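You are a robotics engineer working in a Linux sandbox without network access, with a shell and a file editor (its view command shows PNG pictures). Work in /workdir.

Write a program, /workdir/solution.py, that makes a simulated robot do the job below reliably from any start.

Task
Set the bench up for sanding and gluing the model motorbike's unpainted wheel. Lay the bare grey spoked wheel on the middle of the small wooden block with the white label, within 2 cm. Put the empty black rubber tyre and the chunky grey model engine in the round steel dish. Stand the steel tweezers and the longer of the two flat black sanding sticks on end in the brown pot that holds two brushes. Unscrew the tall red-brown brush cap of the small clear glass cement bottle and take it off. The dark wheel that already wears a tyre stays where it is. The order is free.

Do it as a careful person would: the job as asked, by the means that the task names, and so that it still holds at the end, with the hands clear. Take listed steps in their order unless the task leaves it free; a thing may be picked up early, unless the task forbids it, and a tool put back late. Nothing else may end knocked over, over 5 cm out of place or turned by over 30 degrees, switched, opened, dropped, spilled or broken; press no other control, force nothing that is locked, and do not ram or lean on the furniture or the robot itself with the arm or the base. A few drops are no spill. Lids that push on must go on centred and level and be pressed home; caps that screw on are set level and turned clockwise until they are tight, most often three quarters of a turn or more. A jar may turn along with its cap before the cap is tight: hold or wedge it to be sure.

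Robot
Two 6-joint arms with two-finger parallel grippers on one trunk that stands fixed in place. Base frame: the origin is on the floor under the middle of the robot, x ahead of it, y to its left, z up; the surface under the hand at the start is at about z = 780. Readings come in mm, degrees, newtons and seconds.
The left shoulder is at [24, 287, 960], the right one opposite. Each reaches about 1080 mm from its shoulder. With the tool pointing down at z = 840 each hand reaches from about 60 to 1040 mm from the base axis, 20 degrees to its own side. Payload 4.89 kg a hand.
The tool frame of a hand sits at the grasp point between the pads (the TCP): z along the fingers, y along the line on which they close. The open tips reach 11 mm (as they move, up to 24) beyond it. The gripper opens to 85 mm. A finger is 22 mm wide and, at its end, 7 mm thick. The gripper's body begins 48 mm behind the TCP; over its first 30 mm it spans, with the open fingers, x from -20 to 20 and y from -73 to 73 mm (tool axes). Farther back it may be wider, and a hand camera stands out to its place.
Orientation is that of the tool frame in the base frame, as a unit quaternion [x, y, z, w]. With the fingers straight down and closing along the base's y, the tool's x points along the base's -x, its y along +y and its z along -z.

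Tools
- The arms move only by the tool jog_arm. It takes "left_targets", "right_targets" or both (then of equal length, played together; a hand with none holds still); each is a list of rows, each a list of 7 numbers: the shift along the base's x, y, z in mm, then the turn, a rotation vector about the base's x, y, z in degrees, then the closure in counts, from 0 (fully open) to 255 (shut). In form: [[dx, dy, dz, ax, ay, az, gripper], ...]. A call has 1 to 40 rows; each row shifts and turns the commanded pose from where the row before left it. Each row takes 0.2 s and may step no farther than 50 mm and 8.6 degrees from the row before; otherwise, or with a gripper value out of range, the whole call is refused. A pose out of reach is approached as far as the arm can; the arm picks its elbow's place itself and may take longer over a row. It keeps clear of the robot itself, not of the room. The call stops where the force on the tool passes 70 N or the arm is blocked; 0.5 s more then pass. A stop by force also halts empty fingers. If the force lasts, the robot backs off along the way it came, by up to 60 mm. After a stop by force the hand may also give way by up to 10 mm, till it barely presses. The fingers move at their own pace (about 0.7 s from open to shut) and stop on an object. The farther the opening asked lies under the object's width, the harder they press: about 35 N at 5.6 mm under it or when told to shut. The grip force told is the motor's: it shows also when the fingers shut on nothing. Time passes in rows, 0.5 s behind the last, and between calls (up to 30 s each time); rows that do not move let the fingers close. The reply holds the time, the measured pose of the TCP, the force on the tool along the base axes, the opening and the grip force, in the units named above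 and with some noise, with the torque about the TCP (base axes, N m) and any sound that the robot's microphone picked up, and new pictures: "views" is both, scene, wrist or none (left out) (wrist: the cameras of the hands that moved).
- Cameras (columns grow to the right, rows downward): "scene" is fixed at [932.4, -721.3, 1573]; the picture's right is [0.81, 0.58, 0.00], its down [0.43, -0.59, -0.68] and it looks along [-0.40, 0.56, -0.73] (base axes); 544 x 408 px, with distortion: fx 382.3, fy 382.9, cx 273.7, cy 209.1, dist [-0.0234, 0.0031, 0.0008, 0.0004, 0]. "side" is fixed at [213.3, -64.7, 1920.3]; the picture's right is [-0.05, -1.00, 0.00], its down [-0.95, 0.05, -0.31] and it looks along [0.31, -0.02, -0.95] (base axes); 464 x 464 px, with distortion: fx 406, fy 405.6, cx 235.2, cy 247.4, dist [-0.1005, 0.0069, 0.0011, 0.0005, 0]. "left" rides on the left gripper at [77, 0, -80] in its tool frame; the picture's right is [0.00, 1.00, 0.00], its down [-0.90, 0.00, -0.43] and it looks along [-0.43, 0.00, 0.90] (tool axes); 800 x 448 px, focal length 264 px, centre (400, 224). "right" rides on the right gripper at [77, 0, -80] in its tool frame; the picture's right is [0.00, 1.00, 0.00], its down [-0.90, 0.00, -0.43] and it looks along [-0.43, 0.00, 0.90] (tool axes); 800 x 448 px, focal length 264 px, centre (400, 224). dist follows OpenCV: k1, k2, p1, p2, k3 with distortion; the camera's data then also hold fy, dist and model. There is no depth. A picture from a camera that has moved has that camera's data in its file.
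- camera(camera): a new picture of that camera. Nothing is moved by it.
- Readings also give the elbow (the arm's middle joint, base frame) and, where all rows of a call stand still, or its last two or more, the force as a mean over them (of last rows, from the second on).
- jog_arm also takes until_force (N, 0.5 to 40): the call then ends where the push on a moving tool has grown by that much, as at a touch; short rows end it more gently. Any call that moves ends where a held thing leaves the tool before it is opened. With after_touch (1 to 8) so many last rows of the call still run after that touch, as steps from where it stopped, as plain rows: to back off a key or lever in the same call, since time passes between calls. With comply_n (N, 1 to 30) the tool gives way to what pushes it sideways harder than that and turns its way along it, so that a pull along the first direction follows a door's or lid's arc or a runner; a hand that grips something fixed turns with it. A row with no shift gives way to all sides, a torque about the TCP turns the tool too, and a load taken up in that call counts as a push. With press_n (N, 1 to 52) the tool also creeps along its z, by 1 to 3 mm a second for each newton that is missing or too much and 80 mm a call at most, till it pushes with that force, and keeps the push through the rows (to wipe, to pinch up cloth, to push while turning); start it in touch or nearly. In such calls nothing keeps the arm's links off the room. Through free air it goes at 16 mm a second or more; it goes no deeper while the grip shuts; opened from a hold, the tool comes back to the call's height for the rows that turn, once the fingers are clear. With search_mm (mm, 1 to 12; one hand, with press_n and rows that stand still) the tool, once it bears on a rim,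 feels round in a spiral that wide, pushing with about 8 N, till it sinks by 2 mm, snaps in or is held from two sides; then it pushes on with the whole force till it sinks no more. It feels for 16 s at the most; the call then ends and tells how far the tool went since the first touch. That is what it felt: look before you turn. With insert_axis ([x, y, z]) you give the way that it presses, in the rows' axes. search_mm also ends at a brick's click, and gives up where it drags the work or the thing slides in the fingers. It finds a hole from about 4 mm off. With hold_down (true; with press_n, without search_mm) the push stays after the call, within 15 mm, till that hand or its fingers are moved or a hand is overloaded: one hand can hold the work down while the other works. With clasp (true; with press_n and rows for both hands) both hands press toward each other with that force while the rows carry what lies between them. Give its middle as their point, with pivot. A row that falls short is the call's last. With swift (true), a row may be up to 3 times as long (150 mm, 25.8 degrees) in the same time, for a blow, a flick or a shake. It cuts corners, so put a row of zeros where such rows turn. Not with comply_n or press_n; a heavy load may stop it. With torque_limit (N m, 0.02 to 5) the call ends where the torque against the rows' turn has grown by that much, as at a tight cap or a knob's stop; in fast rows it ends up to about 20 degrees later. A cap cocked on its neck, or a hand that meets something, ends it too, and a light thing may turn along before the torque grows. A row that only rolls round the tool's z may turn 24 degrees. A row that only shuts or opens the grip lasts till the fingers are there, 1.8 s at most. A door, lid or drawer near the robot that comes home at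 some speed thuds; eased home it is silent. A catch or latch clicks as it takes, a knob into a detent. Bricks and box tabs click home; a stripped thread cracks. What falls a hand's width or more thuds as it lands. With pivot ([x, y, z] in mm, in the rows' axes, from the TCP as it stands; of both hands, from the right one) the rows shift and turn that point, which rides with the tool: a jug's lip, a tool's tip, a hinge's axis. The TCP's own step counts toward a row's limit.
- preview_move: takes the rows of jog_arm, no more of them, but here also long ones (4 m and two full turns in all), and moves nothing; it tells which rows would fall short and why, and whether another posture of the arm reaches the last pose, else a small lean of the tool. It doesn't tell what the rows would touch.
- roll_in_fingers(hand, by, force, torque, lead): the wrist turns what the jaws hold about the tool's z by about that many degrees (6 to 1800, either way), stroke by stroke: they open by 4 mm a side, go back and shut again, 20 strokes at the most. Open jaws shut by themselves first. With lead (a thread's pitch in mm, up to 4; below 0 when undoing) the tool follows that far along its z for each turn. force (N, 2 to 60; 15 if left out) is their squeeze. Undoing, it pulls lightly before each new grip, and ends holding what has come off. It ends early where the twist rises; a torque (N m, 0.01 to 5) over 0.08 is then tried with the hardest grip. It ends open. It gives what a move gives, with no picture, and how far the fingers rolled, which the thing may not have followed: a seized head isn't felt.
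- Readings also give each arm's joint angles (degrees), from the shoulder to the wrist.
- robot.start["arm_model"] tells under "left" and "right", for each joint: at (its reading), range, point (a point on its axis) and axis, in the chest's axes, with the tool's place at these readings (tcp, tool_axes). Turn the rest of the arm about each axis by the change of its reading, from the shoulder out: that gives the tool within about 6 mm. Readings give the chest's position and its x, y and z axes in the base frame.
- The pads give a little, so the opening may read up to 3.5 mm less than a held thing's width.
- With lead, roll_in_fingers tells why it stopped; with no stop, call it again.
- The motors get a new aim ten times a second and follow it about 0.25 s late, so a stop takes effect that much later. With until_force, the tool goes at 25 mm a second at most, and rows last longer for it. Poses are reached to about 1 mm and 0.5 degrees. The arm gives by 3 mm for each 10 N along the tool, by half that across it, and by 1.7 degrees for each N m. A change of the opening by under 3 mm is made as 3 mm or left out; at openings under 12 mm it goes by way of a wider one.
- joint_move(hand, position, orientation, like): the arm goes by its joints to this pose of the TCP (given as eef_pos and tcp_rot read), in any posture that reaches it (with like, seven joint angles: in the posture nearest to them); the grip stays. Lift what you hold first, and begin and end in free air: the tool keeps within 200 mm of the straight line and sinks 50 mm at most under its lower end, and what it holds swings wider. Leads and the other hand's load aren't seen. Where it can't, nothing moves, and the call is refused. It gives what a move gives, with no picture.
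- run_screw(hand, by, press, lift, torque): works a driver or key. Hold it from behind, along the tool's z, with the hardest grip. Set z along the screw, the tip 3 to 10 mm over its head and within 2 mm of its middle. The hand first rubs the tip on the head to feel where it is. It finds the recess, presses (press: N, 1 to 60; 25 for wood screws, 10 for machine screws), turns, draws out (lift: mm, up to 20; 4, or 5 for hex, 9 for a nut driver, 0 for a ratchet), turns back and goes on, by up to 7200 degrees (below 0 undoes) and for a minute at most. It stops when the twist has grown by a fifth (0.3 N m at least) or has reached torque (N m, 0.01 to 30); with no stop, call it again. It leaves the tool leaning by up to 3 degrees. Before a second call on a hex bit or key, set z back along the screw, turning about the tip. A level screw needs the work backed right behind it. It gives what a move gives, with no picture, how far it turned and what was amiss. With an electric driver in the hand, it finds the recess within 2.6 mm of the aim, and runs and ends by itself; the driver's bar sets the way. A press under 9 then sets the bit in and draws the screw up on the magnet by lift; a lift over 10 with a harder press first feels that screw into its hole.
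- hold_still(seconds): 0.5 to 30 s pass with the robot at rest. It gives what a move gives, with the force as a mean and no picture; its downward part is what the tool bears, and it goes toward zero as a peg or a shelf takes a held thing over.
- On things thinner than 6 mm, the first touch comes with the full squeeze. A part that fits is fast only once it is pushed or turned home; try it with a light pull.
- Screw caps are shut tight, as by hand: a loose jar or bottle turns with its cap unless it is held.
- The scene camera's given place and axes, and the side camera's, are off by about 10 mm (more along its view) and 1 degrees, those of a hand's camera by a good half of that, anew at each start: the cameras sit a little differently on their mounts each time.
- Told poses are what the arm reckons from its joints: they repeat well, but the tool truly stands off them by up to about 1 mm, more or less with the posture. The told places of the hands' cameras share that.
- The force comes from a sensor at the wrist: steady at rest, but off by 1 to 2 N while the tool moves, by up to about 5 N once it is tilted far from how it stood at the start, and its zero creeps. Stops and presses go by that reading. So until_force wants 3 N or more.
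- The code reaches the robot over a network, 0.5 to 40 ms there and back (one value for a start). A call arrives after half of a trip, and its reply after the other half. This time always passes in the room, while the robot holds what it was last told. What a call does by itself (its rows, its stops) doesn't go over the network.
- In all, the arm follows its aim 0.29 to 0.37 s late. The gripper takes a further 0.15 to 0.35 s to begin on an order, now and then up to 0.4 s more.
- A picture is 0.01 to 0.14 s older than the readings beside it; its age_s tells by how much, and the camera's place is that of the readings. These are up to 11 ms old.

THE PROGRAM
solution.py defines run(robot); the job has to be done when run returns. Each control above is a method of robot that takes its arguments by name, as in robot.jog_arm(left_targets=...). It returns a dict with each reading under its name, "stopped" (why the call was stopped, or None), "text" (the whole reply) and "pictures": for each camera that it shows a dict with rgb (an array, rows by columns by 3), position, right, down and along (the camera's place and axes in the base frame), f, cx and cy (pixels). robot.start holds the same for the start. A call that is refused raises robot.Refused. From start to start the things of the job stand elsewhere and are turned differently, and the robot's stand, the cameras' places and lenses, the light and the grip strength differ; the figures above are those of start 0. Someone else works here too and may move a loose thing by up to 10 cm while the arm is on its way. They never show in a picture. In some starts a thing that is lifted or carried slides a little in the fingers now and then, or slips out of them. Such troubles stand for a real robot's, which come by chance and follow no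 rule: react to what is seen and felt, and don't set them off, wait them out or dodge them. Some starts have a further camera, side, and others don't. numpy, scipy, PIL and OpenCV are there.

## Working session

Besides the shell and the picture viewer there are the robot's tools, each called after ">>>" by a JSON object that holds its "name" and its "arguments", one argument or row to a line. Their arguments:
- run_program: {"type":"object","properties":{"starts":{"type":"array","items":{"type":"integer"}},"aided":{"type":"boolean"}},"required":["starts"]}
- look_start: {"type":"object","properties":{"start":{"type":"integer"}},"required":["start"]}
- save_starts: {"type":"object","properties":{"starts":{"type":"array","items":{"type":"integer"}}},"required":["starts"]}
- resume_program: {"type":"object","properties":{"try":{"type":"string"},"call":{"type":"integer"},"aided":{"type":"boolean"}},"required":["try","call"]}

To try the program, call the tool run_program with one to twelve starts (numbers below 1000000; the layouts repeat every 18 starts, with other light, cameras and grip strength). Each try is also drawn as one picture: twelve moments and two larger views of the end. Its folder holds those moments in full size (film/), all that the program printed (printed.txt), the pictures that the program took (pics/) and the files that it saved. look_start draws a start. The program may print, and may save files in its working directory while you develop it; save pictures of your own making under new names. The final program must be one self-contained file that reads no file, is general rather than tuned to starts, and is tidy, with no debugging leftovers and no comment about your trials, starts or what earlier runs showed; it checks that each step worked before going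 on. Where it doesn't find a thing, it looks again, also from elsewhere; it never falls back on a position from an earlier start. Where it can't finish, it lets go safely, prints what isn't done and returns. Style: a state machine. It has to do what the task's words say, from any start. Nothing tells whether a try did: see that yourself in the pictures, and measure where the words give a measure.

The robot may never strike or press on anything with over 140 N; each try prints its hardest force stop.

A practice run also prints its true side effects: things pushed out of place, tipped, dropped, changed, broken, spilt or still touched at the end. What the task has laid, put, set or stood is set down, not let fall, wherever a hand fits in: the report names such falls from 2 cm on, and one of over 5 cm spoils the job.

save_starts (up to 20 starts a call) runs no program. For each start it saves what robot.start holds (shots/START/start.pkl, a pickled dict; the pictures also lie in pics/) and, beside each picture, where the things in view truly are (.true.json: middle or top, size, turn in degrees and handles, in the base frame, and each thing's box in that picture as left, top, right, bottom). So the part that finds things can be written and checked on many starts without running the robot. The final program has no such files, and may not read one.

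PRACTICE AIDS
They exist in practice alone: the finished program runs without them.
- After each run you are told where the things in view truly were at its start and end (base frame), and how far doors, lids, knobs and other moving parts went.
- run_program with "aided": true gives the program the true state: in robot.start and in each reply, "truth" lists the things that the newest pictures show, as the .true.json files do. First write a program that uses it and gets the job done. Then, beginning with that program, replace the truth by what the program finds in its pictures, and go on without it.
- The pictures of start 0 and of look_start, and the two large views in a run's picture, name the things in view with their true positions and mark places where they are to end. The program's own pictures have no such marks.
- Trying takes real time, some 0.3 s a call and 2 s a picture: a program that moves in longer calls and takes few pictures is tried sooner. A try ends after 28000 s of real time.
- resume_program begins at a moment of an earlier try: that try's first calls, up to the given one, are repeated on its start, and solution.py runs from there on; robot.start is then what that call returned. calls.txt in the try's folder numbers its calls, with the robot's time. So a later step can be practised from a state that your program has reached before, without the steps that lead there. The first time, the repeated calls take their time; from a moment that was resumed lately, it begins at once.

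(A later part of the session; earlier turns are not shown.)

>>> {"name": "run_program", "arguments": {
  "starts": [110,111,112],
  "aided": true
}}

```text
start 110: the program ran to its end; ended at 567 s after 450 calls; force stops 0; side effects: none; picture: runs/024_start110/film.png
truly, at the start (base frame, mm): grey spoked wheel middle [830.0, 176.0, 791.0], turned -75.0 degrees; wooden display base middle [490.0, 409.0, 789.0], turned 140.0 degrees; black rubber tyre middle [837.0, 322.0, 790.0]; dish top [362.0, 248.0, 794.0], turned 100.0 degrees; grey model engine middle [586.0, 163.0, 793.0], turned 94.0 degrees; steel tweezers middle [775.0, 103.0, 788.0], turned -176.0 degrees; brush pot middle [406.0, -198.0, 822.0], turned -5.0 degrees; broad sanding stick middle [852.0, -100.0, 785.0], turned -154.0 degrees; glass cement bottle middle [879.0, 12.0, 806.0], turned -94.0 degrees; lamp head middle [790.0, 618.0, 1173.0], turned to 0.0 degrees (shut -25.0, open 45.0); timer dial middle [625.0, -185.0, 828.0], turned to 0.0 degrees (shut 0.0, open 355.0); green paint brush middle [423.0, -189.0, 848.0], turned 86.0 degrees; white paint brush middle [422.0, -210.0, 848.0], turned 85.0 degrees; kitchen timer middle [625.0, -185.0, 797.0], turned -90.0 degrees; right mouse button middle [706.0, -85.0, 810.0], turned to -0.0 degrees (shut 0.0, open 2.0); black computer mouse middle [680.0, -69.0, 801.0], turned -87.0 degrees
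truly, at the end (base frame, mm): grey spoked wheel middle [490.0, 409.0, 803.0], turned -61.0 degrees; wooden display base middle [490.0, 409.0, 789.0], turned 140.0 degrees; black rubber tyre middle [352.0, 252.0, 813.0]; dish top [362.0, 248.0, 794.0], turned 100.0 degrees; grey model engine middle [379.0, 241.0, 807.0], turned 68.0 degrees; steel tweezers middle [402.0, -226.0, 840.0], turned 111.0 degrees; brush pot middle [406.0, -198.0, 822.0], turned -5.0 degrees; broad sanding stick middle [408.0, -170.0, 855.0], turned 103.0 degrees; glass cement bottle middle [879.0, 12.0, 806.0], turned -94.0 degrees; wooden stirrer middle [607.0, 755.0, 781.0], turned -88.0 degrees; yellow paint brush middle [642.0, 740.0, 782.0], turned -96.0 degrees
truly, parts that move: lamp head turns from -25 (shut) to 45 (open) degrees: 0 at the start, 0 to 0 on the way, 0 at the end; timer dial turns from 0 (shut) to 355 (open) degrees: 0 at the start, 0 to 0 on the way, 0 at the end; right mouse button turns from 0 (shut) to 2 (open) degrees: -0 at the start, -0 to -0 on the way, -0 at the end; left mouse button turns from 0 (shut) to 2 (open) degrees: -0 at the start, -0 to -0 on the way, -0 at the end; tweezer leg turns from 0 (shut) to 6 (open) degrees: -0 at the start, -0 to -0 on the way, -0 at the end; scroll wheel turns from 0 (shut) to 360 (open) degrees: 0 at the start, 0 to 0 on the way, 0 at the end; nipper handle turns from 0 (shut) to 18 (open) degrees: -0 at the start, -0 to -0 on the way, -0 at the end; turntable switch turns from 0 (shut) to 24 (open) degrees: -0 at the start, -0 to -0 on the way, -0 at the end
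The job is done.
end calls 450 t 567 real 1183 rss 692

start 111: the program ran to its end; ended at 588 s after 467 calls; force stops 0; side effects: none; picture: runs/024_start111/film.png
truly, at the start (base frame, mm): grey spoked wheel middle [780.0, 26.0, 791.0], turned -75.0 degrees; wooden display base middle [461.0, 285.0, 789.0], turned -155.0 degrees; black rubber tyre middle [787.0, 172.0, 790.0]; dish top [320.0, -42.0, 794.0], turned -100.0 degrees; grey model engine middle [797.0, 103.0, 796.0], turned -96.0 degrees; steel tweezers middle [686.0, 26.0, 788.0], turned -128.0 degrees; brush pot middle [490.0, -149.0, 822.0], turned 87.0 degrees; broad sanding stick middle [802.0, -250.0, 785.0], turned -154.0 degrees; glass cement bottle middle [829.0, -138.0, 806.0], turned -94.0 degrees; lamp head middle [740.0, 468.0, 1173.0], turned to 0.0 degrees (shut -25.0, open 45.0); narrow sprue middle [698.0, 257.0, 787.0], turned -90.0 degrees; white paint brush middle [502.0, -133.0, 848.0], turned 177.0 degrees; green paint brush middle [480.0, -132.0, 848.0], turned 178.0 degrees; timer dial middle [575.0, -335.0, 828.0], turned to 0.0 degrees (shut 0.0, open 355.0); painted wheel middle [838.0, 296.0, 790.0], turned -70.0 degrees; left mouse button middle [653.0, -200.0, 810.0], turned to -0.0 degrees (shut 0.0, open 2.0)
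truly, at the end (base frame, mm): grey spoked wheel middle [462.0, 287.0, 803.0], turned -75.0 degrees; wooden display base middle [461.0, 285.0, 789.0], turned -155.0 degrees; black rubber tyre middle [331.0, -40.0, 814.0]; dish top [320.0, -42.0, 794.0], turned -100.0 degrees; grey model engine middle [304.0, -46.0, 807.0], turned -69.0 degrees; steel tweezers middle [518.0, -141.0, 840.0], turned -142.0 degrees; brush pot middle [490.0, -149.0, 822.0], turned 87.0 degrees; broad sanding stick middle [460.0, -147.0, 855.0], turned 178.0 degrees; glass cement bottle middle [830.0, -138.0, 806.0], turned -95.0 degrees; wooden stirrer middle [557.0, 605.0, 781.0], turned -88.0 degrees; yellow paint brush middle [592.0, 590.0, 782.0], turned -96.0 degrees; pencil middle [600.0, -575.0, 784.0], turned -2.0 degrees; blue paint brush middle [631.0, 615.0, 783.0], turned -85.0 degrees; magnifying glass middle [650.0, -700.0, 789.0], turned -20.0 degrees; red paint brush middle [666.0, 605.0, 782.0], turned -92.0 degrees
truly, parts that move: lamp head turns from -25 (shut) to 45 (open) degrees: 0 at the start, 0 to 0 on the way, 0 at the end; timer dial turns from 0 (shut) to 355 (open) degrees: 0 at the start, 0 to 0 on the way, 0 at the end; left mouse button turns from 0 (shut) to 2 (open) degrees: -0 at the start, -0 to -0 on the way, -0 at the end; tweezer leg turns from 0 (shut) to 6 (open) degrees: -0 at the start, -0 to 2.3 on the way, -0 at the end; right mouse button turns from 0 (shut) to 2 (open) degrees: -0 at the start, -0 to -0 on the way, -0 at the end; scroll wheel turns from 0 (shut) to 360 (open) degrees: 0 at the start, 0 to 0 on the way, 0 at the end; nipper handle turns from 0 (shut) to 18 (open) degrees: -0 at the start, -0 to -0 on the way, -0 at the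 end; turntable switch turns from 0 (shut) to 24 (open) degrees: -0 at the start, -0 to -0 on the way, -0 at the end
carry: the wooden block is no longer where it was
The job is done.
end calls 467 t 588 real 1225 rss 634

start 112: the program ran to its end; ended at 571 s after 447 calls; force stops 0; side effects: none; picture: runs/024_start112/film.png
truly, at the start (base frame, mm): grey spoked wheel middle [657.0, 36.0, 791.0], turned 126.0 degrees; wooden display base middle [292.0, 312.0, 789.0], turned -166.0 degrees; black rubber tyre middle [786.0, 272.0, 790.0]; dish top [329.0, 46.0, 794.0], turned 32.0 degrees; grey model engine middle [768.0, 176.0, 796.0], turned 175.0 degrees; steel tweezers middle [616.0, 169.0, 788.0], turned 178.0 degrees; brush pot middle [310.0, -110.0, 822.0], turned -82.0 degrees; broad sanding stick middle [802.0, -150.0, 785.0], turned -154.0 degrees; glass cement bottle middle [829.0, -38.0, 806.0], turned -94.0 degrees; lamp head middle [740.0, 568.0, 1173.0], turned to 0.0 degrees (shut -25.0, open 45.0); green paint brush middle [323.0, -125.0, 848.0], turned 8.0 degrees; white paint brush middle [301.0, -128.0, 848.0], turned 8.0 degrees; narrow sprue middle [698.0, 357.0, 787.0], turned -90.0 degrees; timer dial middle [575.0, -235.0, 828.0], turned to 0.0 degrees (shut 0.0, open 355.0); tweezer leg middle [624.0, 174.0, 788.0], turned to -0.0 degrees (shut 0.0, open 6.0); left mouse button middle [653.0, -100.0, 810.0], turned to -0.0 degrees (shut 0.0, open 2.0)
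truly, at the end (base frame, mm): grey spoked wheel middle [292.0, 312.0, 803.0], turned 134.0 degrees; wooden display base middle [292.0, 312.0, 789.0], turned -166.0 degrees; black rubber tyre middle [321.0, 39.0, 813.0]; dish top [329.0, 46.0, 794.0], turned 32.0 degrees; grey model engine middle [344.0, 57.0, 807.0], turned 134.0 degrees; steel tweezers middle [281.0, -113.0, 840.0], turned 53.0 degrees; brush pot middle [310.0, -110.0, 822.0], turned -82.0 degrees; broad sanding stick middle [337.0, -99.0, 855.0], turned 31.0 degrees; glass cement bottle middle [829.0, -38.0, 806.0], turned -94.0 degrees; wooden stirrer middle [557.0, 705.0, 781.0], turned -88.0 degrees; yellow paint brush middle [592.0, 691.0, 782.0], turned -96.0 degrees; blue paint brush middle [631.0, 715.0, 783.0], turned -85.0 degrees; red paint brush middle [666.0, 705.0, 782.0], turned -92.0 degrees; pencil middle [600.0, -475.0, 784.0], turned -2.0 degrees; lamp head middle [740.0, 568.0, 1173.0], turned to 0.0 degrees (shut -25.0, open 45.0); magnifying glass middle [650.0, -600.0, 789.0], turned -20.0 degrees
truly, parts that move: lamp head turns from -25 (shut) to 45 (open) degrees: 0 at the start, 0 to 0 on the way, 0 at the end; timer dial turns from 0 (shut) to 355 (open) degrees: 0 at the start, 0 to 0 on the way, 0 at the end; tweezer leg turns from 0 (shut) to 6 (open) degrees: -0 at the start, -0 to 3.3 on the way, -0 at the end; left mouse button turns from 0 (shut) to 2 (open) degrees: -0 at the start, -0 to -0 on the way, -0 at the end; right mouse button turns from 0 (shut) to 2 (open) degrees: -0 at the start, -0 to -0 on the way, -0 at the end; scroll wheel turns from 0 (shut) to 360 (open) degrees: 0 at the start, 0 to 0 on the way, 0 at the end; nipper handle turns from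 0 (shut) to 18 (open) degrees: -0 at the start, -0 to -0 on the way, -0 at the end; turntable switch turns from 0 (shut) to 24 (open) degrees: -0 at the start, -0 to -0 on the way, -0 at the end
lay_cap: there is no clear way for the right hand
The job is done.
end calls 447 t 570 real 1193 rss 636
```

```bash
cd /workdir && cat > tools/brief.sh <<'E'
#!/bin/bash
for r in "$@"; do echo "=== $r"; grep -v "look \|turn_cap\|line_up\|approach\|check_place\|set_down\|located\|carry:[a-z ]*$" runs/$r/log.txt | grep -v "~.*\(wheel\|tyre\|engine\|tweezers\|stick\)" | cut -c1-170; done
E
chmod +x tools/brief.sh; tools/brief.sh 024_start110 024_start111 024_start112 | grep -v "^\[.*\(take\|start\)"; sed -n '/carry:wheel/,/set_down/p' runs/024_start111/log.txt | cut -c1-150
```

```text
=== 024_start110
[0 t0 r0] survey:
      lamp [ 788.1  619.3 1164.6] true [790.0, 618.0, 1173.0] mounts {'left': array([-0.5,  0.4,  0. ,  3.9,  8.4, -4.7]), 'right': array([ 0.7, -0.2, -0.1,  2.7, -1.2,  
      wheel: [830. 176.]0.63 [891. 110.]0.28 [585. 171.]0.23 [1016.  158.]0.22 err [0. 0.] turn 0
      tyre: [836. 321.]0.71 [950. -63.]0.24 [773. 409.]0.24 [944. 141.]0.23 err [-0.6 -1. ] turn 0
      engine: [583. 170.]0.56 [953. -57.]0.43 [ 884. -301.]0.39 [926. -62.]0.25 err [-1.6  0.4] turn 0
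      tweezers: [774. 106.]0.75 [738. 389.]0.60 [744. 433.]0.49 [443. 353.]0.44 err [-1.2  0.6] turn 1
      sanding stick: [ 852. -100.]0.53 [ 853. -119.]0.26 [427. 359.]0.26 [450. 340.]0.24 err [0. 0.] turn -0
      cement bottle: [879.  12.]0.59 [917. -53.]0.25 [933. -50.]0.25 [1036.  -60.]0.20 err [0. 0.] turn 0
      wooden block: [490. 408.]0.74 [558. 486.]0.34 [ 933. -195.]0.27 [968. 158.]0.24 err [-0.3 -1.3] turn 0
      steel dish: [363. 247.]0.61 [1015. -175.]0.20 [963.  55.]0.17 [476. 385.]0.15 err [ 0.6 -0.6] turn 0
      brush pot: [ 407. -197.]0.50 [245. 158.]0.15 [245. 228.]0.13 [ 246. -143.]0.13 err [0.6 0.6] turn 3
      grasp left [830.5 174.5 804.5 -15.    0. ]
      feel 11.2 at [831.3 173.8 800.3 -14.9   0. ]
      squeeze 56.0 19.0
      seat [490.2 408.2 817.5  -0.    0. ] off [0. 0. 0.] m 11.0
      feel 10.9 at [490.6 408.7 819.4  -0.2  -0. ]
      in_place wheel True [-0. -0. 17.]0.80
      grasp right [583.1 169.9 812.3  94.9   0. ]
      feel 10.8 at [583.6 171.8 802.7  94.8  -0.1]
      squeeze 26.2 15.8
      seat [377.4 247.8 826.9  70.    0. ] off [13.2 -4.8  0. ] m 10.8
      feel 9.2 at [377.3 248.1 827.1  70.   -0. ]
      in_place engine True [17.  1. 14.]0.78
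      grasp left [836.9 321.5 803.   30.    0. ]
      feel 11.4 at [836.3 320.9 799.3  30.3   0.1]
      squeeze 48.6 5.3
      seat [355.7 251.4 814.9 -20.    0. ] off [-6.6  2.4  0. ] m 4.9
      feel 30.3 at [355.7 250.8 836.2 -20.    0.1]
      in_place tyre True [-9.  0.  6.]0.34
      grasp left [817.  108.8 807.9   4.3 -20. ]
      feel 13.2 at [816.8 108.9 810.4   4.1 -19.9]
      squeeze 3.5 28.1
      seat [ 399.9 -205.5  885.   -72.6   62.4] off [ -2.4 -17.8   9. ] m 1.9
      feel 9.1 at [ 400.5 -206.2  885.1  -72.5   62.1]
      in_place tweezers True [128.  65.  -1.]0.27
      grasp left [ 806.  -121.6  809.8 -154.1  -30. ]
      feel 10.3 at [ 805.2 -120.8  808.5 -154.1  -30. ]
      squeeze 21.7 18.5
      seat [ 400.4 -142.6  904.9  -76.6   65.5] off [ 2.5 21.9  9. ] m 7.1
      droop 0.0
      feel 8.3 at [ 401.4 -142.4  904.1  -76.5   65.5]
      in_place sanding stick True [ 121. -105.   -1.]0.12
[347 t402 r825] hold_bottle:cap
      feel None at [882.5  -1.8 807.1 -75.  -60. ]
      holder right -75 turner -75
[357 t423 r849] reach_cap:cap
      feel None at [ 882.    22.   850.1 -105.    35. ]
[387 t484 r1016] lift_cap:cap
      pull 5.0
      ~389 brown brush cap [880.  11. 821.] -> [880.  11. 826.] yaw -31.0->-31.0
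      pull 5.1
      ~391 brown brush cap [880.  11. 826.] -> [880.  11. 875.] yaw -31.0->-31.0
      feel None at [871.1  19.  904.6 -45.   35. ]
[391 t491 r1039] release_bottle:cap
[395 t499 r1060] lay_cap:cap
      ~397 brown brush cap [881.  12. 875.] -> [791.  19. 818.] yaw -31.0->150.0
      ~398 brown brush cap [791.  19. 818.] -> [791.  19. 797.] yaw 150.0->150.0
      feel 10.4 at [807.7  47.3 808.1  60.1 -55.1]
      ~399 brown brush cap [791.  19. 797.] -> [792.  23. 800.] yaw 150.0->-157.0
[400 t513 r1084] check_cap:cap
[412 t525 r1106] review:
      in_place wheel True [-0. -0. 17.]0.81
      in_place engine True [-14.   5.  -2.]0.40
      in_place tyre True [-15.   2.   6.]0.35
      in_place tweezers True [129. 144.  -1.]0.31
      in_place sanding stick True [ 121. -103.    2.]0.10
[448 t556 r1171] finish:
The job is done.
end calls 450 t 567 real 1183 rss 692
=== 024_start111
[0 t0 r0] survey:
      lamp [ 735.8  465.1 1165.3] true [740.0, 468.0, 1173.0] mounts {'left': array([-0.1, -0.6, -0.3,  3.3, -4.7, -4. ]), 'right': array([ 0.8,  0.4,  0.1, -3.3,  2. ,  
      wheel: [779.  27.]0.56 [838. 300.]0.34 [832.   8.]0.29 [840. -38.]0.27 err [-1.  1.] turn 0
      tyre: [786. 171.]0.83 [840. 294.]0.40 [724. 260.]0.26 [959.  -5.]0.25 err [-1.  -0.6] turn 0
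      engine: [797.  96.]0.51 [ 902. -204.]0.47 [461. 338.]0.22 [952.  56.]0.21 err [-0.4 -0. ] turn 0
      tweezers: [681.  27.]0.69 [690. 238.]0.46 [ 757. -189.]0.44 [694. 282.]0.43 err [-3.1  0.2] turn -0
      sanding stick: [ 801. -248.]0.46 [ 803. -266.]0.30 [411. 263.]0.28 [1016.  -14.]0.27 err [-1.1  2.4] turn -0
      cement bottle: [ 828. -135.]0.54 [ 804. -409.]0.49 [970. 320.]0.18 [ 996. -177.]0.14 err [-1.   2.6] turn 0
      wooden block: [461. 283.]0.86 [449. 277.]0.37 [420. 377.]0.33 [917.  10.]0.25 err [ 0.3 -1.8] turn -0
      steel dish: [321. -41.]0.66 [908. -24.]0.18 [919. -78.]0.16 [804. 260.]0.12 err [1. 1.] turn 0
      brush pot: [ 490. -148.]0.55 [ 933. -276.]0.13 [806. 257.]0.10 [ 244. -194.]0.09 err [-0.2  1. ] turn -2
      grasp right [779.9  25.2 804.8  60.    0. ]
      feel 11.6 at [780.8  26.7 800.9  60.   -0.1]
      squeeze 55.4 21.1
      seat [462.  284.2 817.2  60.    0. ] off [0. 0. 0.] m 11.3
[110 t153 r296] recover:wheel
      seat [460.7 286.8 817.2  60.    0. ] off [0. 0. 0.] m 11.3
      feel 11.7 at [461.1 287.1 819.9  60.    0. ]
      in_place wheel True [ 1.  2. 16.]0.75
      grasp left [798.1  96.5 815.3 -97.9   0. ]
      feel 10.5 at [799.2  96.3 805.5 -98.1   0.2]
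      squeeze 26.4 20.7
      seat [308.5 -50.9 825.7 -70.    0. ] off [-13.2  -4.8   0. ] m 10.7
      feel 10.5 at [308.5 -50.4 827.2 -69.8  -0.2]
      in_place engine True [-12.  -9.  14.]0.69
      grasp left [787.  171.3 802.4  30.    0. ]
      feel 11.9 at [787.  171.9 799.2  29.9  -0.1]
      squeeze 47.9 4.9
      seat [327.1 -40.1 814.3  20.    0. ] off [6.6 2.4 0. ] m 6.5
      feel 33.4 at [326.3 -40.5 838.7  20.    0.3]
      in_place tyre True [12.  2. 18.]0.28
      grasp left [710.1  61.5 811.4  52.1 -30. ]
      feel 9.3 at [709.1  61.1 810.   52.1 -30.1]
      squeeze 3.6 35.4
      seat [ 541.4 -136.6  881.5 -154.8   64.4] off [22.   0.1  9. ] m 1.2
      feel 12.8 at [ 541.3 -136.6  885.3 -154.6   64.5]
      in_place tweezers True [ 146. -103.   11.]0.42
      grasp right [ 754.7 -270.3  809.8 -154.3  -30. ]
      feel 10.4 at [ 754.3 -269.3  808.6 -154.1  -29.9]
      squeeze 21.4 20.3
      seat [ 431.5 -150.1  904.    -0.3   65.5] off [-22.    0.1   9. ] m 5.5
      droop 0.0
      feel 10.3 at [ 431.7 -150.3  905.3   -0.1   65.7]
      in_place sanding stick True [  9. 122.   2.]0.24
[362 t421 r861] hold_bottle:cap
      feel None at [ 827.7 -149.   806.2  -95.   -60. ]
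      holder right -95 turner -75
[370 t437 r879] reach_cap:cap
      feel None at [ 831.8 -124.8  849.2 -105.    35. ]
[400 t499 r1051] lift_cap:cap
      pull 0.1
      ~402 brown brush cap [ 830. -137.  821.] -> [ 830. -137.  827.] yaw -33.0->-33.0
      pull 0.1
      ~404 brown brush cap [ 830. -137.  827.] -> [ 831. -136.  874.] yaw -33.0->-33.0
      feel None at [ 820.9 -127.8  903.7  -45.    35. ]
[404 t506 r1072] release_bottle:cap
[408 t514 r1087] lay_cap:cap
      ~410 brown brush cap [ 831. -136.  874.] -> [758. -99. 814.] yaw -33.0->148.0
      ~411 brown brush cap [758. -99. 814.] -> [759. -99. 797.] yaw 148.0->148.0
      feel 12.8 at [775.  -72.  810.6  60.  -55. ]
      ~412 brown brush cap [759. -99. 797.] -> [760. -96. 800.] yaw 148.0->-158.0
[413 t528 r1118] check_cap:cap
[427 t543 r1144] review:
      in_place wheel True [ 0.  2. 17.]0.78
      in_place engine True [15.  2. -2.]0.33
      in_place tyre True [16. -4. -2.]0.25
      in_place tweezers True [ -3. 149.  16.]0.39
      in_place sanding stick True [  9. 125.   2.]0.33
[465 t575 r1211] finish:
The job is done.
end calls 467 t 588 real 1225 rss 634
=== 024_start112
[0 t0 r0] survey:
      lamp [ 736.6  570.4 1166.4] true [740.0, 568.0, 1173.0] mounts {'left': array([ -0.5,  -0.6,  -0.2,  -2.1,  -7.6, -16.1]), 'right': array([-0.7, -0. ,  0.3,  3.7,  
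      wheel: [656.  36.]0.60 [831. 105.]0.32 [763. 169.]0.26 [842.  60.]0.26 err [-1.  0.] turn 0
      tyre: [786. 273.]0.80 [832. 392.]0.36 [721. 357.]0.27 [840. 395.]0.27 err [0.  0.6] turn 0
      engine: [760. 175.]0.44 [ 903. -107.]0.43 [ 834. -355.]0.35 [784. 259.]0.24 err [-0.8 -0.3] turn -1
      tweezers: [616. 172.]0.68 [689. 340.]0.54 [ 720. -359.]0.53 [617. 173.]0.52 err [-0.1  1.4] turn 0
      sanding stick: [ 801. -151.]0.48 [1017.   84.]0.28 [ 802. -171.]0.27 [592. 368.]0.27 err [-1.2 -0.7] turn -0
      cement bottle: [828. -39.]0.58 [ 807. -331.]0.36 [871. -97.]0.21 [ 996. -101.]0.19 err [-0.6 -0.6] turn 0
      wooden block: [293. 312.]0.80 [270. 412.]0.31 [ 884. -246.]0.23 [882. 195.]0.20 err [ 0.6 -0.4] turn -0
      steel dish: [329.  46.]0.67 [ 967. -222.]0.20 [790. 350.]0.18 [919.  10.]0.18 err [0. 0.] turn 0
      brush pot: [ 310. -110.]0.47 [776. 335.]0.14 [977.  80.]0.13 [798. 333.]0.13 err [ 0.1 -0.4] turn 3
      grasp left [657.   36.4 805.1 -30.    0. ]
      feel 10.4 at [658.3  36.1 800.1 -29.8  -0. ]
      squeeze 55.9 17.2
      seat [292.4 312.6 817.2 -20.    0. ] off [0. 0. 0.] m 5.9
      feel 10.4 at [291.6 312.4 818.6 -20.    0. ]
      in_place wheel True [ 0.  0. 18.]0.80
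      grasp left [760.  175.6 815.   -8.1   0. ]
      feel 10.6 at [760.4 175.9 805.4  -8.1  -0.4]
      squeeze 26.5 18.2
      seat [336.   60.6 826.3 -50.    0. ] off [10.7  9.   0. ] m 10.6
      feel 10.0 at [336.   60.4 827.3 -50.1   0.3]
      in_place engine True [ 7. 14. 15.]0.73
      grasp left [786.  273.1 803.9 -60.    0. ]
      feel 11.4 at [785.9 273.2 800.2 -59.6   0.1]
      squeeze 48.1 6.1
      seat [ 323.6   42.4  814.9 -140.     0. ] off [-5.4 -4.5  0. ] m 4.9
      feel 27.4 at [ 323.    41.1  833.3 -140.3   -0. ]
      in_place tyre True [-10. -11.  18.]0.37
      grasp left [658.1 171.1 812.3  -1.9 -30. ]
      feel 8.5 at [659.  171.9 810.   -1.8 -30.1]
      squeeze 3.7 38.9
      seat [ 298.5 -106.6  887.2 -143.5   52.4] off [-21.6  -4.4   9. ] m 3.9
      feel 7.2 at [ 297.5 -106.3  885.3 -143.4   52.4]
      in_place tweezers True [-146.   -5.    9.]0.26
      grasp left [ 753.8 -174.1  809.8 -154.3  -30. ]
      feel 10.2 at [ 755.7 -174.2  808.3 -154.2  -29.9]
      squeeze 21.6 16.8
      seat [ 362.8  -86.5  904.  -148.5   65.5] off [21.6  4.4  9. ] m 6.4
      droop 0.0
      feel 11.7 at [ 363.   -85.7  906.7 -148.5   65.6]
      in_place sanding stick True [-138. -121.   12.]0.19
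[343 t404 r821] hold_bottle:cap
      feel None at [823.3 -25.  807.7 115.  -60. ]
      holder left 115 turner 95
[351 t421 r839] reach_cap:cap
      feel None at [824.1 -47.3 850.7  65.   35. ]
[381 t483 r1011] lift_cap:cap
      pull -1.0
      ~383 brown brush cap [828. -37. 821.] -> [828. -37. 826.] yaw -35.0->-35.0
      pull -0.9
      ~385 brown brush cap [828. -37. 826.] -> [828. -36. 874.] yaw -35.0->-35.0
      feel None at [835.4 -46.3 905.2 125.   35. ]
[385 t490 r1037] release_bottle:cap
[389 t499 r1055] lay_cap:cap
lay_cap: there is no clear way for the right hand
[389 t499 r1060] recover:cap
      ~390 brown brush cap [828. -36. 874.] -> [828. -36. 879.] yaw -35.0->-35.0
[390 t505 r1068] release_bottle:cap
[390 t505 r1068] lay_cap:cap
      ~392 brown brush cap [828. -36. 879.] -> [722. -19. 820.] yaw -35.0->72.0
      ~393 brown brush cap [722. -19. 820.] -> [722. -19. 797.] yaw 72.0->72.0
      feel 8.7 at [689.6  -8.7 806.5 160.1 -54.8]
      ~394 brown brush cap [722. -19. 797.] -> [720. -17. 800.] yaw 72.0->93.0
[395 t516 r1091] check_cap:cap
[407 t526 r1109] review:
      in_place wheel True [-0.  0. 18.]0.81
      in_place engine True [10. 16. 10.]0.33
      in_place tyre True [-8. -9. 18.]0.37
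      in_place tweezers True [-145.  -32.   11.]0.25
      in_place sanding stick True [-138.   80.   14.]0.20
[445 t558 r1178] finish:
The job is done.
end calls 447 t 570 real 1193 rss 636
[107 t148 r285] carry:wheel
      located wooden block [462.  284.2 779.6] -155 s 0.79 err [ 1.  -0.8] turn -0
      seat [462.  284.2 817.2  60.    0. ] off [0. 0. 0.] m 11.3
      ~109 grey spoked wheel [781.  25. 806.] -> [479. 311. 820.] yaw -75.0->-75.0
carry: the wooden block is no longer where it was
[110 t153 r296] recover:wheel
[111 t154 r298] carry:wheel
      ~113 grey spoked wheel [479. 311. 820.] -> [455. 269. 890.] yaw -75.0->-75.0
      ~116 grey spoked wheel [455. 269. 890.] -> [419. 348. 890.] yaw -75.0->-75.0
      ~119 grey spoked wheel [419. 348. 890.] -> [505. 356. 890.] yaw -75.0->-75.0
      ~122 grey spoked wheel [504. 356. 891.] -> [540. 278. 890.] yaw -75.0->-75.0
      look wooden block at [462.  284.2]: [592. 284.]0.50 [462. 414.]0.50 [332. 284.]0.50 [462. 154.]0.50 [917.  10.]0.25 [461. 287.]0.79c
      located wooden block [460.7 286.8 779.6] -155 s 0.79 err [-0.3  1.8] turn 0
      seat [460.7 286.8 817.2  60.    0. ] off [0. 0. 0.] m 11.3
      ~125 grey spoked wheel [540. 278. 890.] -> [477. 313. 830.] yaw -75.0->-75.0
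      ~128 grey spoked wheel [477. 313. 830.] -> [462. 286. 821.] yaw -75.0->-75.0
[128 t166 r334] line_up:wheel
[128 t166 r334] set_down:wheel
```

```bash
cd /workdir && ls && cat build.sh && wc -l src/*.py dev/wrap.py && df -h . | tail -1 && du -sh runs
```

```text
__pycache__
build.sh
dev
old
pics
runs
shots
solution.py
src
start0
tools
view
#!/bin/bash
cd /workdir; if [ "$1" = dev ]; then cat src/*.py dev/wrap.py > solution.py; else cat src/*.py > solution.py; fi; python3 -m py_compile solution.py && wc -l solution.py
   19 src/00_head.py
  143 src/10_arm.py
  212 src/20_view.py
  272 src/25_find.py
  206 src/30_rig.py
  215 src/40_bench.py
  258 src/50_cargo.py
   58 src/55_cap.py
  380 src/60_job.py
   88 dev/wrap.py
 1851 total
/dev/vda        252G  5.7G   76G   7% /
4.2G	runs
```

```bash
cd /workdir && cat src/00_head.py src/10_arm.py src/20_view.py
```

```text
"""Sets a model maker's bench up for sanding and gluing a wheel.

Lengths are in mm, angles in degrees, places in the robot's base frame.
A hand pose is (x, y, z, yaw, tilt), with the jaws always closing level. At yaw 0 and tilt 0 the
fingers point down and the camera is on the robot's side; a positive tilt leans the fingertips
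away from the camera's side, towards the direction of yaw.
"""
import itertools
from contextlib import suppress
from dataclasses import dataclass, replace

import cv2
import numpy as np
from scipy import fft, ndimage
from scipy.optimize import least_squares
from scipy.spatial.transform import Rotation

BENCH = 780.0           # the wooden top
MAT = BENCH + 3.0       # the cutting mat and the sheet on it


# ---------------------------------------------------------------------------- geometry and arms

CAMERA_IN_TOOL = np.array([77.0, 0.0, -80.0])
FULL_OPEN = 85.0
NO_LOAD = np.zeros((0, 4))


def heading(angle):
    """Level unit vectors in the given directions."""
    a = np.radians(angle)
    return np.stack([np.cos(a), np.sin(a), np.zeros_like(a)], -1)


def bearing(vector):
    return float(np.degrees(np.arctan2(vector[1], vector[0])))


def wrap(angle, period=360.0):
    return (angle + period / 2) % period - period / 2


def tool_axes(poses):
    """Rotation matrices (columns: the tool's x, y, z) of hand poses."""
    poses = np.asarray(poses, float)
    ahead, tilt = heading(poses[..., 3]), np.radians(poses[..., 4])[..., None]
    up = np.array([0.0, 0.0, 1.0])
    return np.stack([-ahead * np.cos(tilt) - up * np.sin(tilt), heading(poses[..., 3] + 90),
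                     ahead * np.sin(tilt) - up * np.cos(tilt)], -1)


def pose_with(point, in_tool, yaw, tilt):
    """The hand pose that brings a point given in the tool frame to a place in the room."""
    axes = tool_axes([0, 0, 0, yaw, tilt])
    return np.array([*(np.asarray(point, float) - axes @ np.asarray(in_tool, float)), yaw, tilt])


def raised(pose, by):
    return np.asarray(pose, float) + [0, 0, by, 0, 0]


def drawn_back(pose, by):
    """A pose moved back along its fingers."""
    return pose - np.r_[by * tool_axes(pose)[:, 2], 0, 0]


def between(start, goal, step=45.0, turn=8.0):
    """Poses from start (left out) to goal, one for each row of a move."""
    change = np.asarray(goal, float) - start
    count = int(np.ceil(max(np.linalg.norm(change[:3]) / step, np.hypot(*change[3:]) / turn, 1)))
    return start + change * (np.arange(1, count + 1) / count)[:, None]


def tip_reach(opening):
    """How far the fingertips stand beyond the TCP; the linkage swings them out as they shut."""
    return 57.0 * np.sqrt(1 - (opening / 114.0 - 0.087) ** 2) - 32.5


def hand_balls(opening):
    """The hand as balls (x, y, z, radius) in the tool frame; the first four are the fingers."""
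    half, tip = opening / 2, tip_reach(opening)
    pairs = [(half + 6, tip - 11, 13), (half + 6, tip - 28, 13), (half + 13, tip - 52, 22), (52, -72, 23), (15, -72, 27)]
    balls = [(0, side * y, z, r) for y, z, r in pairs for side in (-1, 1)]
    return np.array(balls + [(0, 0, -130, 42), (0, 0, -185, 42), (0, 0, -242, 58), (-41, 0, -97, 23), (82, 0, -98, 21)], float)


class Arm:
    """One arm: its closed-form kinematics, and the pose and opening it was last told."""

    def __init__(self, name, start):
        self.name = name
        self.inward = 1.0 if name == "right" else -1.0
        model = start["arm_model"][name]
        point = np.array(model["point"]) + start["chest position"]
        hinge = np.array(model["axis"][1])
        self.limits = np.array(model["range"])
        self.base = point[0]
        self.upper = np.linalg.norm(np.cross(point[3] - point[1], hinge))
        self.fore = np.linalg.norm(np.cross(point[4] - point[3], hinge))
        self.offset = abs((point[5] - point[0]) @ hinge)
        self.link = np.linalg.norm(np.cross(point[6] - point[5], model["axis"][6]))
        self.hand = abs((np.array(model["tcp"]) + start["chest position"] - point[5]) @ model["axis"][6])
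        self.rest = np.array([330.0, -690.0 * self.inward, 1060.0, -20.0 * self.inward, 0.0])
        self.opening = FULL_OPEN
        self.load = NO_LOAD     # what the hand holds, as balls in the tool frame
        self.adopt(start)

    def measured(self, reply):
        """The pose that the readings tell, with the yaw unwrapped as the wrist's joint has it."""
        axes = Rotation.from_quat(reply[self.name + "_tcp_rot"]).as_matrix()
        joints = reply[self.name + "_joint angles"]
        near = self.inward * (joints[0] - joints[6])
        yaw = near + wrap(bearing(axes[:, 1]) - 90 - near)
        tilt = np.degrees(np.arctan2(axes[:, 2] @ heading(yaw), -axes[2, 2]))
        return np.array([*reply[self.name + "_eef_pos"], yaw, tilt])

    def adopt(self, reply):
        """Takes the measured pose for the commanded one, as after a stop."""
        self.pose = self.measured(reply)
        self.axes = Rotation.from_quat(reply[self.name + "_tcp_rot"]).as_matrix()

    def posture(self, poses, opening=None):
        """For each pose: degrees to the nearest joint limit (negative out of reach) and the arm's balls."""
        poses = np.atleast_2d(poses)
        axes = tool_axes(poses)
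        tool_x, tool_z = axes[:, :, 0], axes[:, :, 2]
        wrist = poses[:, :3] - self.hand * tool_z
        out = wrist[:, :2] - self.base[:2]
        radius = np.maximum(np.linalg.norm(out, axis=1), self.offset + 1e-6)
        pan = np.degrees(np.arctan2(out[:, 1], out[:, 0]) - self.inward * np.arcsin(self.offset / radius))
        ahead, across = heading(pan), heading(pan + 90)
        link = np.cross(tool_z, across)
        link /= np.linalg.norm(link, axis=1, keepdims=True)
        inward = self.inward * across
        fore_end = wrist - self.link * link - self.offset * inward
        far, high = np.sum((fore_end - self.base) * ahead, 1), fore_end[:, 2] - self.base[2]
        cosine = (far ** 2 + high ** 2 - self.upper ** 2 - self.fore ** 2) / (2 * self.upper * self.fore)
        elbow = np.arccos(np.clip(cosine, -1, 1))
        shoulder = np.arctan2(far, high) - np.arctan2(self.fore * np.sin(elbow), self.upper + self.fore * np.cos(elbow))
        pitch = np.arctan2(-link[:, 2], np.sum(link * ahead, 1))
        roll = np.degrees(np.arctan2(np.sum(np.cross(link, tool_x) * tool_z, 1), -np.sum(link * tool_x, 1)))
        roll = poses[:, 3] - pan + wrap(roll - poses[:, 3] + pan)
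        joints = np.column_stack([self.inward * pan, *np.degrees([shoulder, elbow, shoulder + elbow - pitch]), roll])
        limits = self.limits[[0, 1, 3, 4, 6]] + [[0, 0], [0, 0], [8, 0], [0, 0], [0, 0]]
        slack = np.minimum(joints - limits[:, 0], limits[:, 1] - joints).min(1)
        bend = np.degrees(np.arccos(np.abs(np.sum(tool_z * across, 1))))
        slack = np.min([slack, (radius - self.offset - 50) / 2, bend - 15], 0)

        elbow_at = self.base + self.upper * (ahead * np.sin(shoulder)[:, None] + [0, 0, 1] * np.cos(shoulder)[:, None])
        links = [(wrist - self.link * link, 48), (wrist - self.link * link / 2, 45), (fore_end + 65 * inward, 45),
                 (fore_end - 8 * inward, 50), (elbow_at, 65), (elbow_at + 138 * inward, 70)]
        links += [(elbow_at + (fore_end - elbow_at) * k, 47) for k in np.linspace(0.17, 0.85, 5)]
        links += [(self.base + (elbow_at - self.base) * k + 138 * inward, 60) for k in np.linspace(0.15, 0.8, 5)]
        local = np.vstack([hand_balls(self.opening if opening is None else opening), self.load])
        hand = poses[:, None, :3] + np.einsum("nij,kj->nki", axes, local[:, :3])
        centres = np.concatenate([hand, np.stack([c for c, _ in links], 1)], 1)
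        return slack, centres, np.r_[local[:, 3], [r for _, r in links]]

    def yaws(self, yaw, near):
        """The unwrapped values of a yaw that the wrist may reach at a place."""
        out = bearing(np.asarray(near)[:2] - self.base[:2])
        return [y for y in out + wrap(yaw - out) + np.array([-360, 0, 360]) if abs(y - out) < 230]


# ---------------------------------------------------------------------------- pictures

WIDEST_SLANT = 1.28     # tangent of the widest angle from the vertical at which a view is used


@dataclass
class Grid:
    """A level raster over the bench: rows run along x, columns along y."""
    x: float
    y: float
    rows: int
    cols: int
    cell: float = 1.0

    @classmethod
    def around(cls, centre, half, cell=1.0):
        count = int(2 * half / cell) + 1
        return cls(centre[0] - half, centre[1] - half, count, count, cell)

    def crop(self, centre, half):
        """The part of the grid near a place, and the cells that it takes up."""
        ends = (np.asarray(centre)[:2] + [[-half], [half]] - [self.x, self.y]) / self.cell
        (top, left), (bottom, right) = np.clip(ends, 0, [self.rows, self.cols]).astype(int).tolist()
        return Grid(*self.place(top, left), bottom - top, right - left, self.cell), np.s_[top:bottom, left:right]

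    def holds(self, place):
        return 0 <= place[0] - self.x < self.rows * self.cell and 0 <= place[1] - self.y < self.cols * self.cell

    def place(self, row, col):
        return np.stack([self.x + np.asarray(row) * self.cell, self.y + np.asarray(col) * self.cell], -1)

    def points(self):
        return self.place(*np.mgrid[:self.rows, :self.cols])

    def sample(self, image, points):
        """Values of a raster at places on the bench."""
        points = np.asarray(points, float)
        index = [(points[..., 0] - self.x) / self.cell, (points[..., 1] - self.y) / self.cell]
        if image.ndim == 3:
            return np.stack([self.sample(image[..., k], points) for k in range(image.shape[2])], -1)
        return ndimage.map_coordinates(image, np.reshape(index, (2, -1)), order=1, mode="nearest").reshape(points.shape[:-1])


def finger_hulls(opening):
    """Corner points, in the tool frame, of the convex parts of the hand that its camera sees."""
    half, tip = opening / 2, tip_reach(opening)
    pad = [(11, half, tip), (11, half + 8, tip), (11, half + 13, tip - 12), (11, half, tip - 38), (11, half + 13, tip - 38)]
    link = [(15, half - 3, tip - 38), (15, half + 14, tip - 38), (15, half + 32, tip - 45), (20, 66, -75),
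            (20, 60, -92), (20, 4, -75), (20, half - 8, tip - 48)]
    palm = [(20, 0, -47), (20, 20, -47), (20, 40, -70), (20, 0, -90)]
    return [np.array([(a * x, side * y, z) for x, y, z in part for a in (-1, 1)]) for part in (pad, link, palm) for side in (-1, 1)]


def tones(rgb):
    """Lightness and two hues on a log scale, in units of the faintest step per mm that counts as an edge."""
    red, green, blue = cv2.split(np.log(cv2.GaussianBlur(np.float32(rgb), (0, 0), 0.6) + 15))
    hues = [cv2.GaussianBlur(hue, (0, 0), 1.0) for hue in (red - green, 0.7 * (green - blue))]
    return cv2.merge([(red + green + blue) / 3, *hues]) / 0.04


def ink(rgb):
    """How each tone stands out from the commonest one around it."""
    usual = cv2.medianBlur(np.ascontiguousarray(rgb[2::4, 2::4], np.uint8), 21)
    return tones(rgb) - cv2.resize(tones(usual), rgb.shape[1::-1])


def grain(tone):
    """The fine pattern of lightness and hue, evened out in strength."""
    band = (tone - cv2.GaussianBlur(tone, (0, 0), 4))[..., :2]
    return band / np.sqrt(cv2.GaussianBlur(np.sum(band * band, 2), (0, 0), 4) + 1)[..., None]


def edge_field(tone):
    """Clearness and direction of the edges in a picture, as the two components of the doubled angle."""
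    dx, dy = (cv2.Sobel(tone, -1, *order, scale=1 / 8) for order in ((1, 0), (0, 1)))
    xx, yy, xy = (cv2.GaussianBlur(cv2.transform(p, np.ones((1, 3))), (0, 0), 0.8) for p in (dx * dx, dy * dy, dx * dy))
    return cv2.merge([xx - yy, 2 * xy]) / (0.6 * (xx + yy + cv2.GaussianBlur(xx + yy, (0, 0), 3)) + 1)[..., None]


def pick(image, pixels):
    """Values of an image at a two-dimensional array of pixel places."""
    return cv2.remap(image, pixels.astype(np.float32), None, cv2.INTER_LINEAR)


class View:
    """A hand camera's picture, with the camera's pose and the pixels that the robot itself does not hide."""

    def __init__(self, picture, hand, hulls, balls, mount=None):
        self.hand, self.hulls, self.balls = hand, hulls, balls
        self.rgb = np.asarray(picture["rgb"], np.uint8)
        self.focal = picture["f"]
        self.centre = np.array([picture["cx"], picture["cy"]]) - 0.5
        self.told_eye = np.array(picture["position"], float)
        self.told_axes = Rotation.from_matrix(np.array([picture[k] for k in ("right", "down", "along")]).T).as_matrix()
        self.remount(np.zeros(6) if mount is None else mount)
        self.mask_robot(margin=45 if mount is None else 13)
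        self.tone, self.ink = tones(self.rgb), ink(self.rgb)
        self.edges, self.grain = edge_field(self.tone), grain(self.tone)

    def remount(self, mount):
        """Corrects the told pose by how the camera really sits: a rotation vector and a shift in its own axes."""
        self.axes = self.told_axes @ Rotation.from_rotvec(mount[:3], degrees=True).as_matrix()
        self.eye = self.told_eye + self.told_axes @ mount[3:]

    def mask_robot(self, margin):
        height, width = self.rgb.shape[:2]
        rays = self.rays(np.stack(np.meshgrid(np.arange(2, width, 4), np.arange(2, height, 4)), -1))
        offset = self.balls[:, :3] - self.eye
        tangent = np.sqrt(np.maximum(np.sum(offset ** 2, 1) - self.balls[:, 3] ** 2, 1))
        hidden = cv2.resize((rays @ offset.T > tangent).any(-1).astype(np.uint8), (width, height), interpolation=cv2.INTER_NEAREST)
        for hull in self.hulls:
            corners = np.clip(self.project(hull), -5000, 5000).astype(np.int32)
            cv2.fillConvexPoly(hidden, cv2.convexHull(corners), 1)
        self.free = 1 - cv2.dilate(hidden, np.ones((margin, margin), np.uint8)).astype(np.float32)
        self.free[[0, 1, -2, -1]] = self.free[:, [0, 1, -2, -1]] = 0

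    def project(self, points):
        local = (np.asarray(points, float) - self.eye) @ self.axes
        return local[..., :2] / np.maximum(local[..., 2:], 1.0) * self.focal + self.centre

    def rays(self, pixels):
        flat = (np.asarray(pixels, float) - self.centre) / self.focal
        rays = np.concatenate([flat, np.ones_like(flat[..., :1])], -1) @ self.axes.T
        return rays / np.linalg.norm(rays, axis=-1, keepdims=True)

    def facing(self, points):
        """1 for points straight under the camera, falling to 0 where the slant is too great to judge them."""
        offset = np.asarray(points, float) - self.eye
        return np.maximum(1 - (offset[..., 0] ** 2 + offset[..., 1] ** 2) / (WIDEST_SLANT * offset[..., 2]) ** 2, 0)

    def flatten(self, image, grid, z):
        """An image of this view as seen from straight above, true to scale for things at height z."""
        lens = np.array([[self.focal, 0, self.centre[0]], [0, self.focal, self.centre[1]], [0, 0, 1]])
        plane = np.array([[0, grid.cell, grid.x - self.eye[0]], [grid.cell, 0, grid.y - self.eye[1]], [0, 0, z - self.eye[2]]])
        return cv2.warpPerspective(image, lens @ self.axes.T @ plane, (grid.cols, grid.rows),
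                                   flags=cv2.INTER_LINEAR | cv2.WARP_INVERSE_MAP)

    def weight(self, grid, z):
        """How well this view sees each cell at height z: 1 from straight above, 0 if hidden or too slanted."""
        xs = grid.x + grid.cell * np.arange(grid.rows, dtype=np.float32)[:, None] - np.float32(self.eye[0])
        ys = grid.y + grid.cell * np.arange(grid.cols, dtype=np.float32)[None] - np.float32(self.eye[1])
        slant = (xs ** 2 + ys ** 2) / np.float32(((self.eye[2] - z) * WIDEST_SLANT) ** 2)
        return np.maximum(1 - slant, 0) * (self.flatten(self.free, grid, z) > 0.99)


def shared_spots(views):
    """Spots of the bench that two views share, as rows: the two views, the ray of each in its own axes, the height."""
    sift = cv2.SIFT_create(3000, contrastThreshold=0.015)
    spots = []
    for view in views:
        grid = Grid.around(view.eye[:2] + 100 * view.axes[:2, 2], 400)
        colour = view.flatten(np.float32(view.rgb), grid, MAT)
        seen = cv2.erode((view.weight(grid, MAT) > 0).astype(np.uint8), np.ones((9, 9), np.uint8))
        keys, codes = sift.detectAndCompute(colour.mean(2).astype(np.uint8), seen)
        places = np.array([[*grid.place(k.pt[1], k.pt[0]), MAT] for k in keys]).reshape(-1, 3)
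        red, _, blue = grid.sample(cv2.blur(colour, (9, 9)), places).T
        spots.append((places, view.rays(view.project(places)) @ view.axes, codes, np.where(red > 1.5 * blue, BENCH, MAT)))
    rows = []
    for (i, a), (j, b) in itertools.combinations(enumerate(spots), 2):
        if min(len(a[0]), len(b[0])) < 10:
            continue
        near = (np.linalg.norm(a[0][:, None, :2] - b[0][None, :, :2], axis=2) < 40).astype(np.uint8)
        matches = [m[0] for m in cv2.BFMatcher().knnMatch(a[2], b[2], 2, mask=near)
                   if len(m) == 2 and m[0].distance < 0.6 * m[1].distance]
        if len(matches) > 8:
            rows += [[i, j, *a[1][m.queryIdx], *b[1][m.trainIdx], a[3][m.queryIdx]] for m in matches]
    return np.array(rows).reshape(-1, 9)


def adjust(views, mount, doubt):
    """Corrects the views' poses so that their rays to shared spots meet on the bench.

    All share one mount, within doubt of the given one; each may be off a little on its own as well.
    Returns the mount, or None if the views do not agree."""
    rows = shared_spots(views)
    if len(rows) < 40:
        return None
    first, second, level = rows[:, 0].astype(int), rows[:, 1].astype(int), rows[:, 8]
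    told_axes, told_eyes = np.array([v.told_axes for v in views]), np.array([v.told_eye for v in views])

    def mounts(unknown):
        return mount + unknown[:6] * np.repeat(doubt, 3) + unknown[6:].reshape(-1, 6) * np.repeat([0.06, 0.5], 3)

    def misses(unknown):
        """Pixels by which the second view misses each spot: across and along the line of its unknown height."""
        each = mounts(unknown)
        axes = told_axes @ Rotation.from_rotvec(each[:, :3], degrees=True).as_matrix()
        eyes = told_eyes + np.einsum("nij,nj->ni", told_axes, each[:, 3:])
        ray = np.einsum("nij,nj->ni", axes[first], rows[:, 2:5])
        pixels = []
        for z in (level, level + 1):
            spot = eyes[first] + ray * ((z - eyes[first, 2]) / ray[:, 2])[:, None]
            local = np.einsum("nji,nj->ni", axes[second], spot - eyes[second])
            pixels.append((local[:, :2] / local[:, 2:] - rows[:, 5:7] / rows[:, 7:8]) * views[0].focal)
        miss, drift = pixels[0], pixels[1] - pixels[0]
        rate = np.linalg.norm(drift, axis=1) + 1e-9
        return (miss[:, 0] * drift[:, 1] - miss[:, 1] * drift[:, 0]) / rate, np.sum(miss * drift, 1) / rate / (1 + 3 * rate)

    def costs(unknown, tolerance):
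        miss = np.concatenate(misses(unknown)) / tolerance
        return np.concatenate([np.sign(miss) * np.sqrt(np.log1p(miss ** 2)), unknown])

    unknown = np.zeros(6 + 6 * len(views))
    for tolerance in (3.0, 0.5):
        unknown = least_squares(costs, unknown, args=(tolerance,), max_nfev=12).x
    if np.sum(np.hypot(*misses(unknown)) < 1) < max(60, len(rows) / 5):
        return None
    for view, each in zip(views, mounts(unknown)):
        view.remount(each)
    return mount + unknown[:6] * np.repeat(doubt, 3)
```

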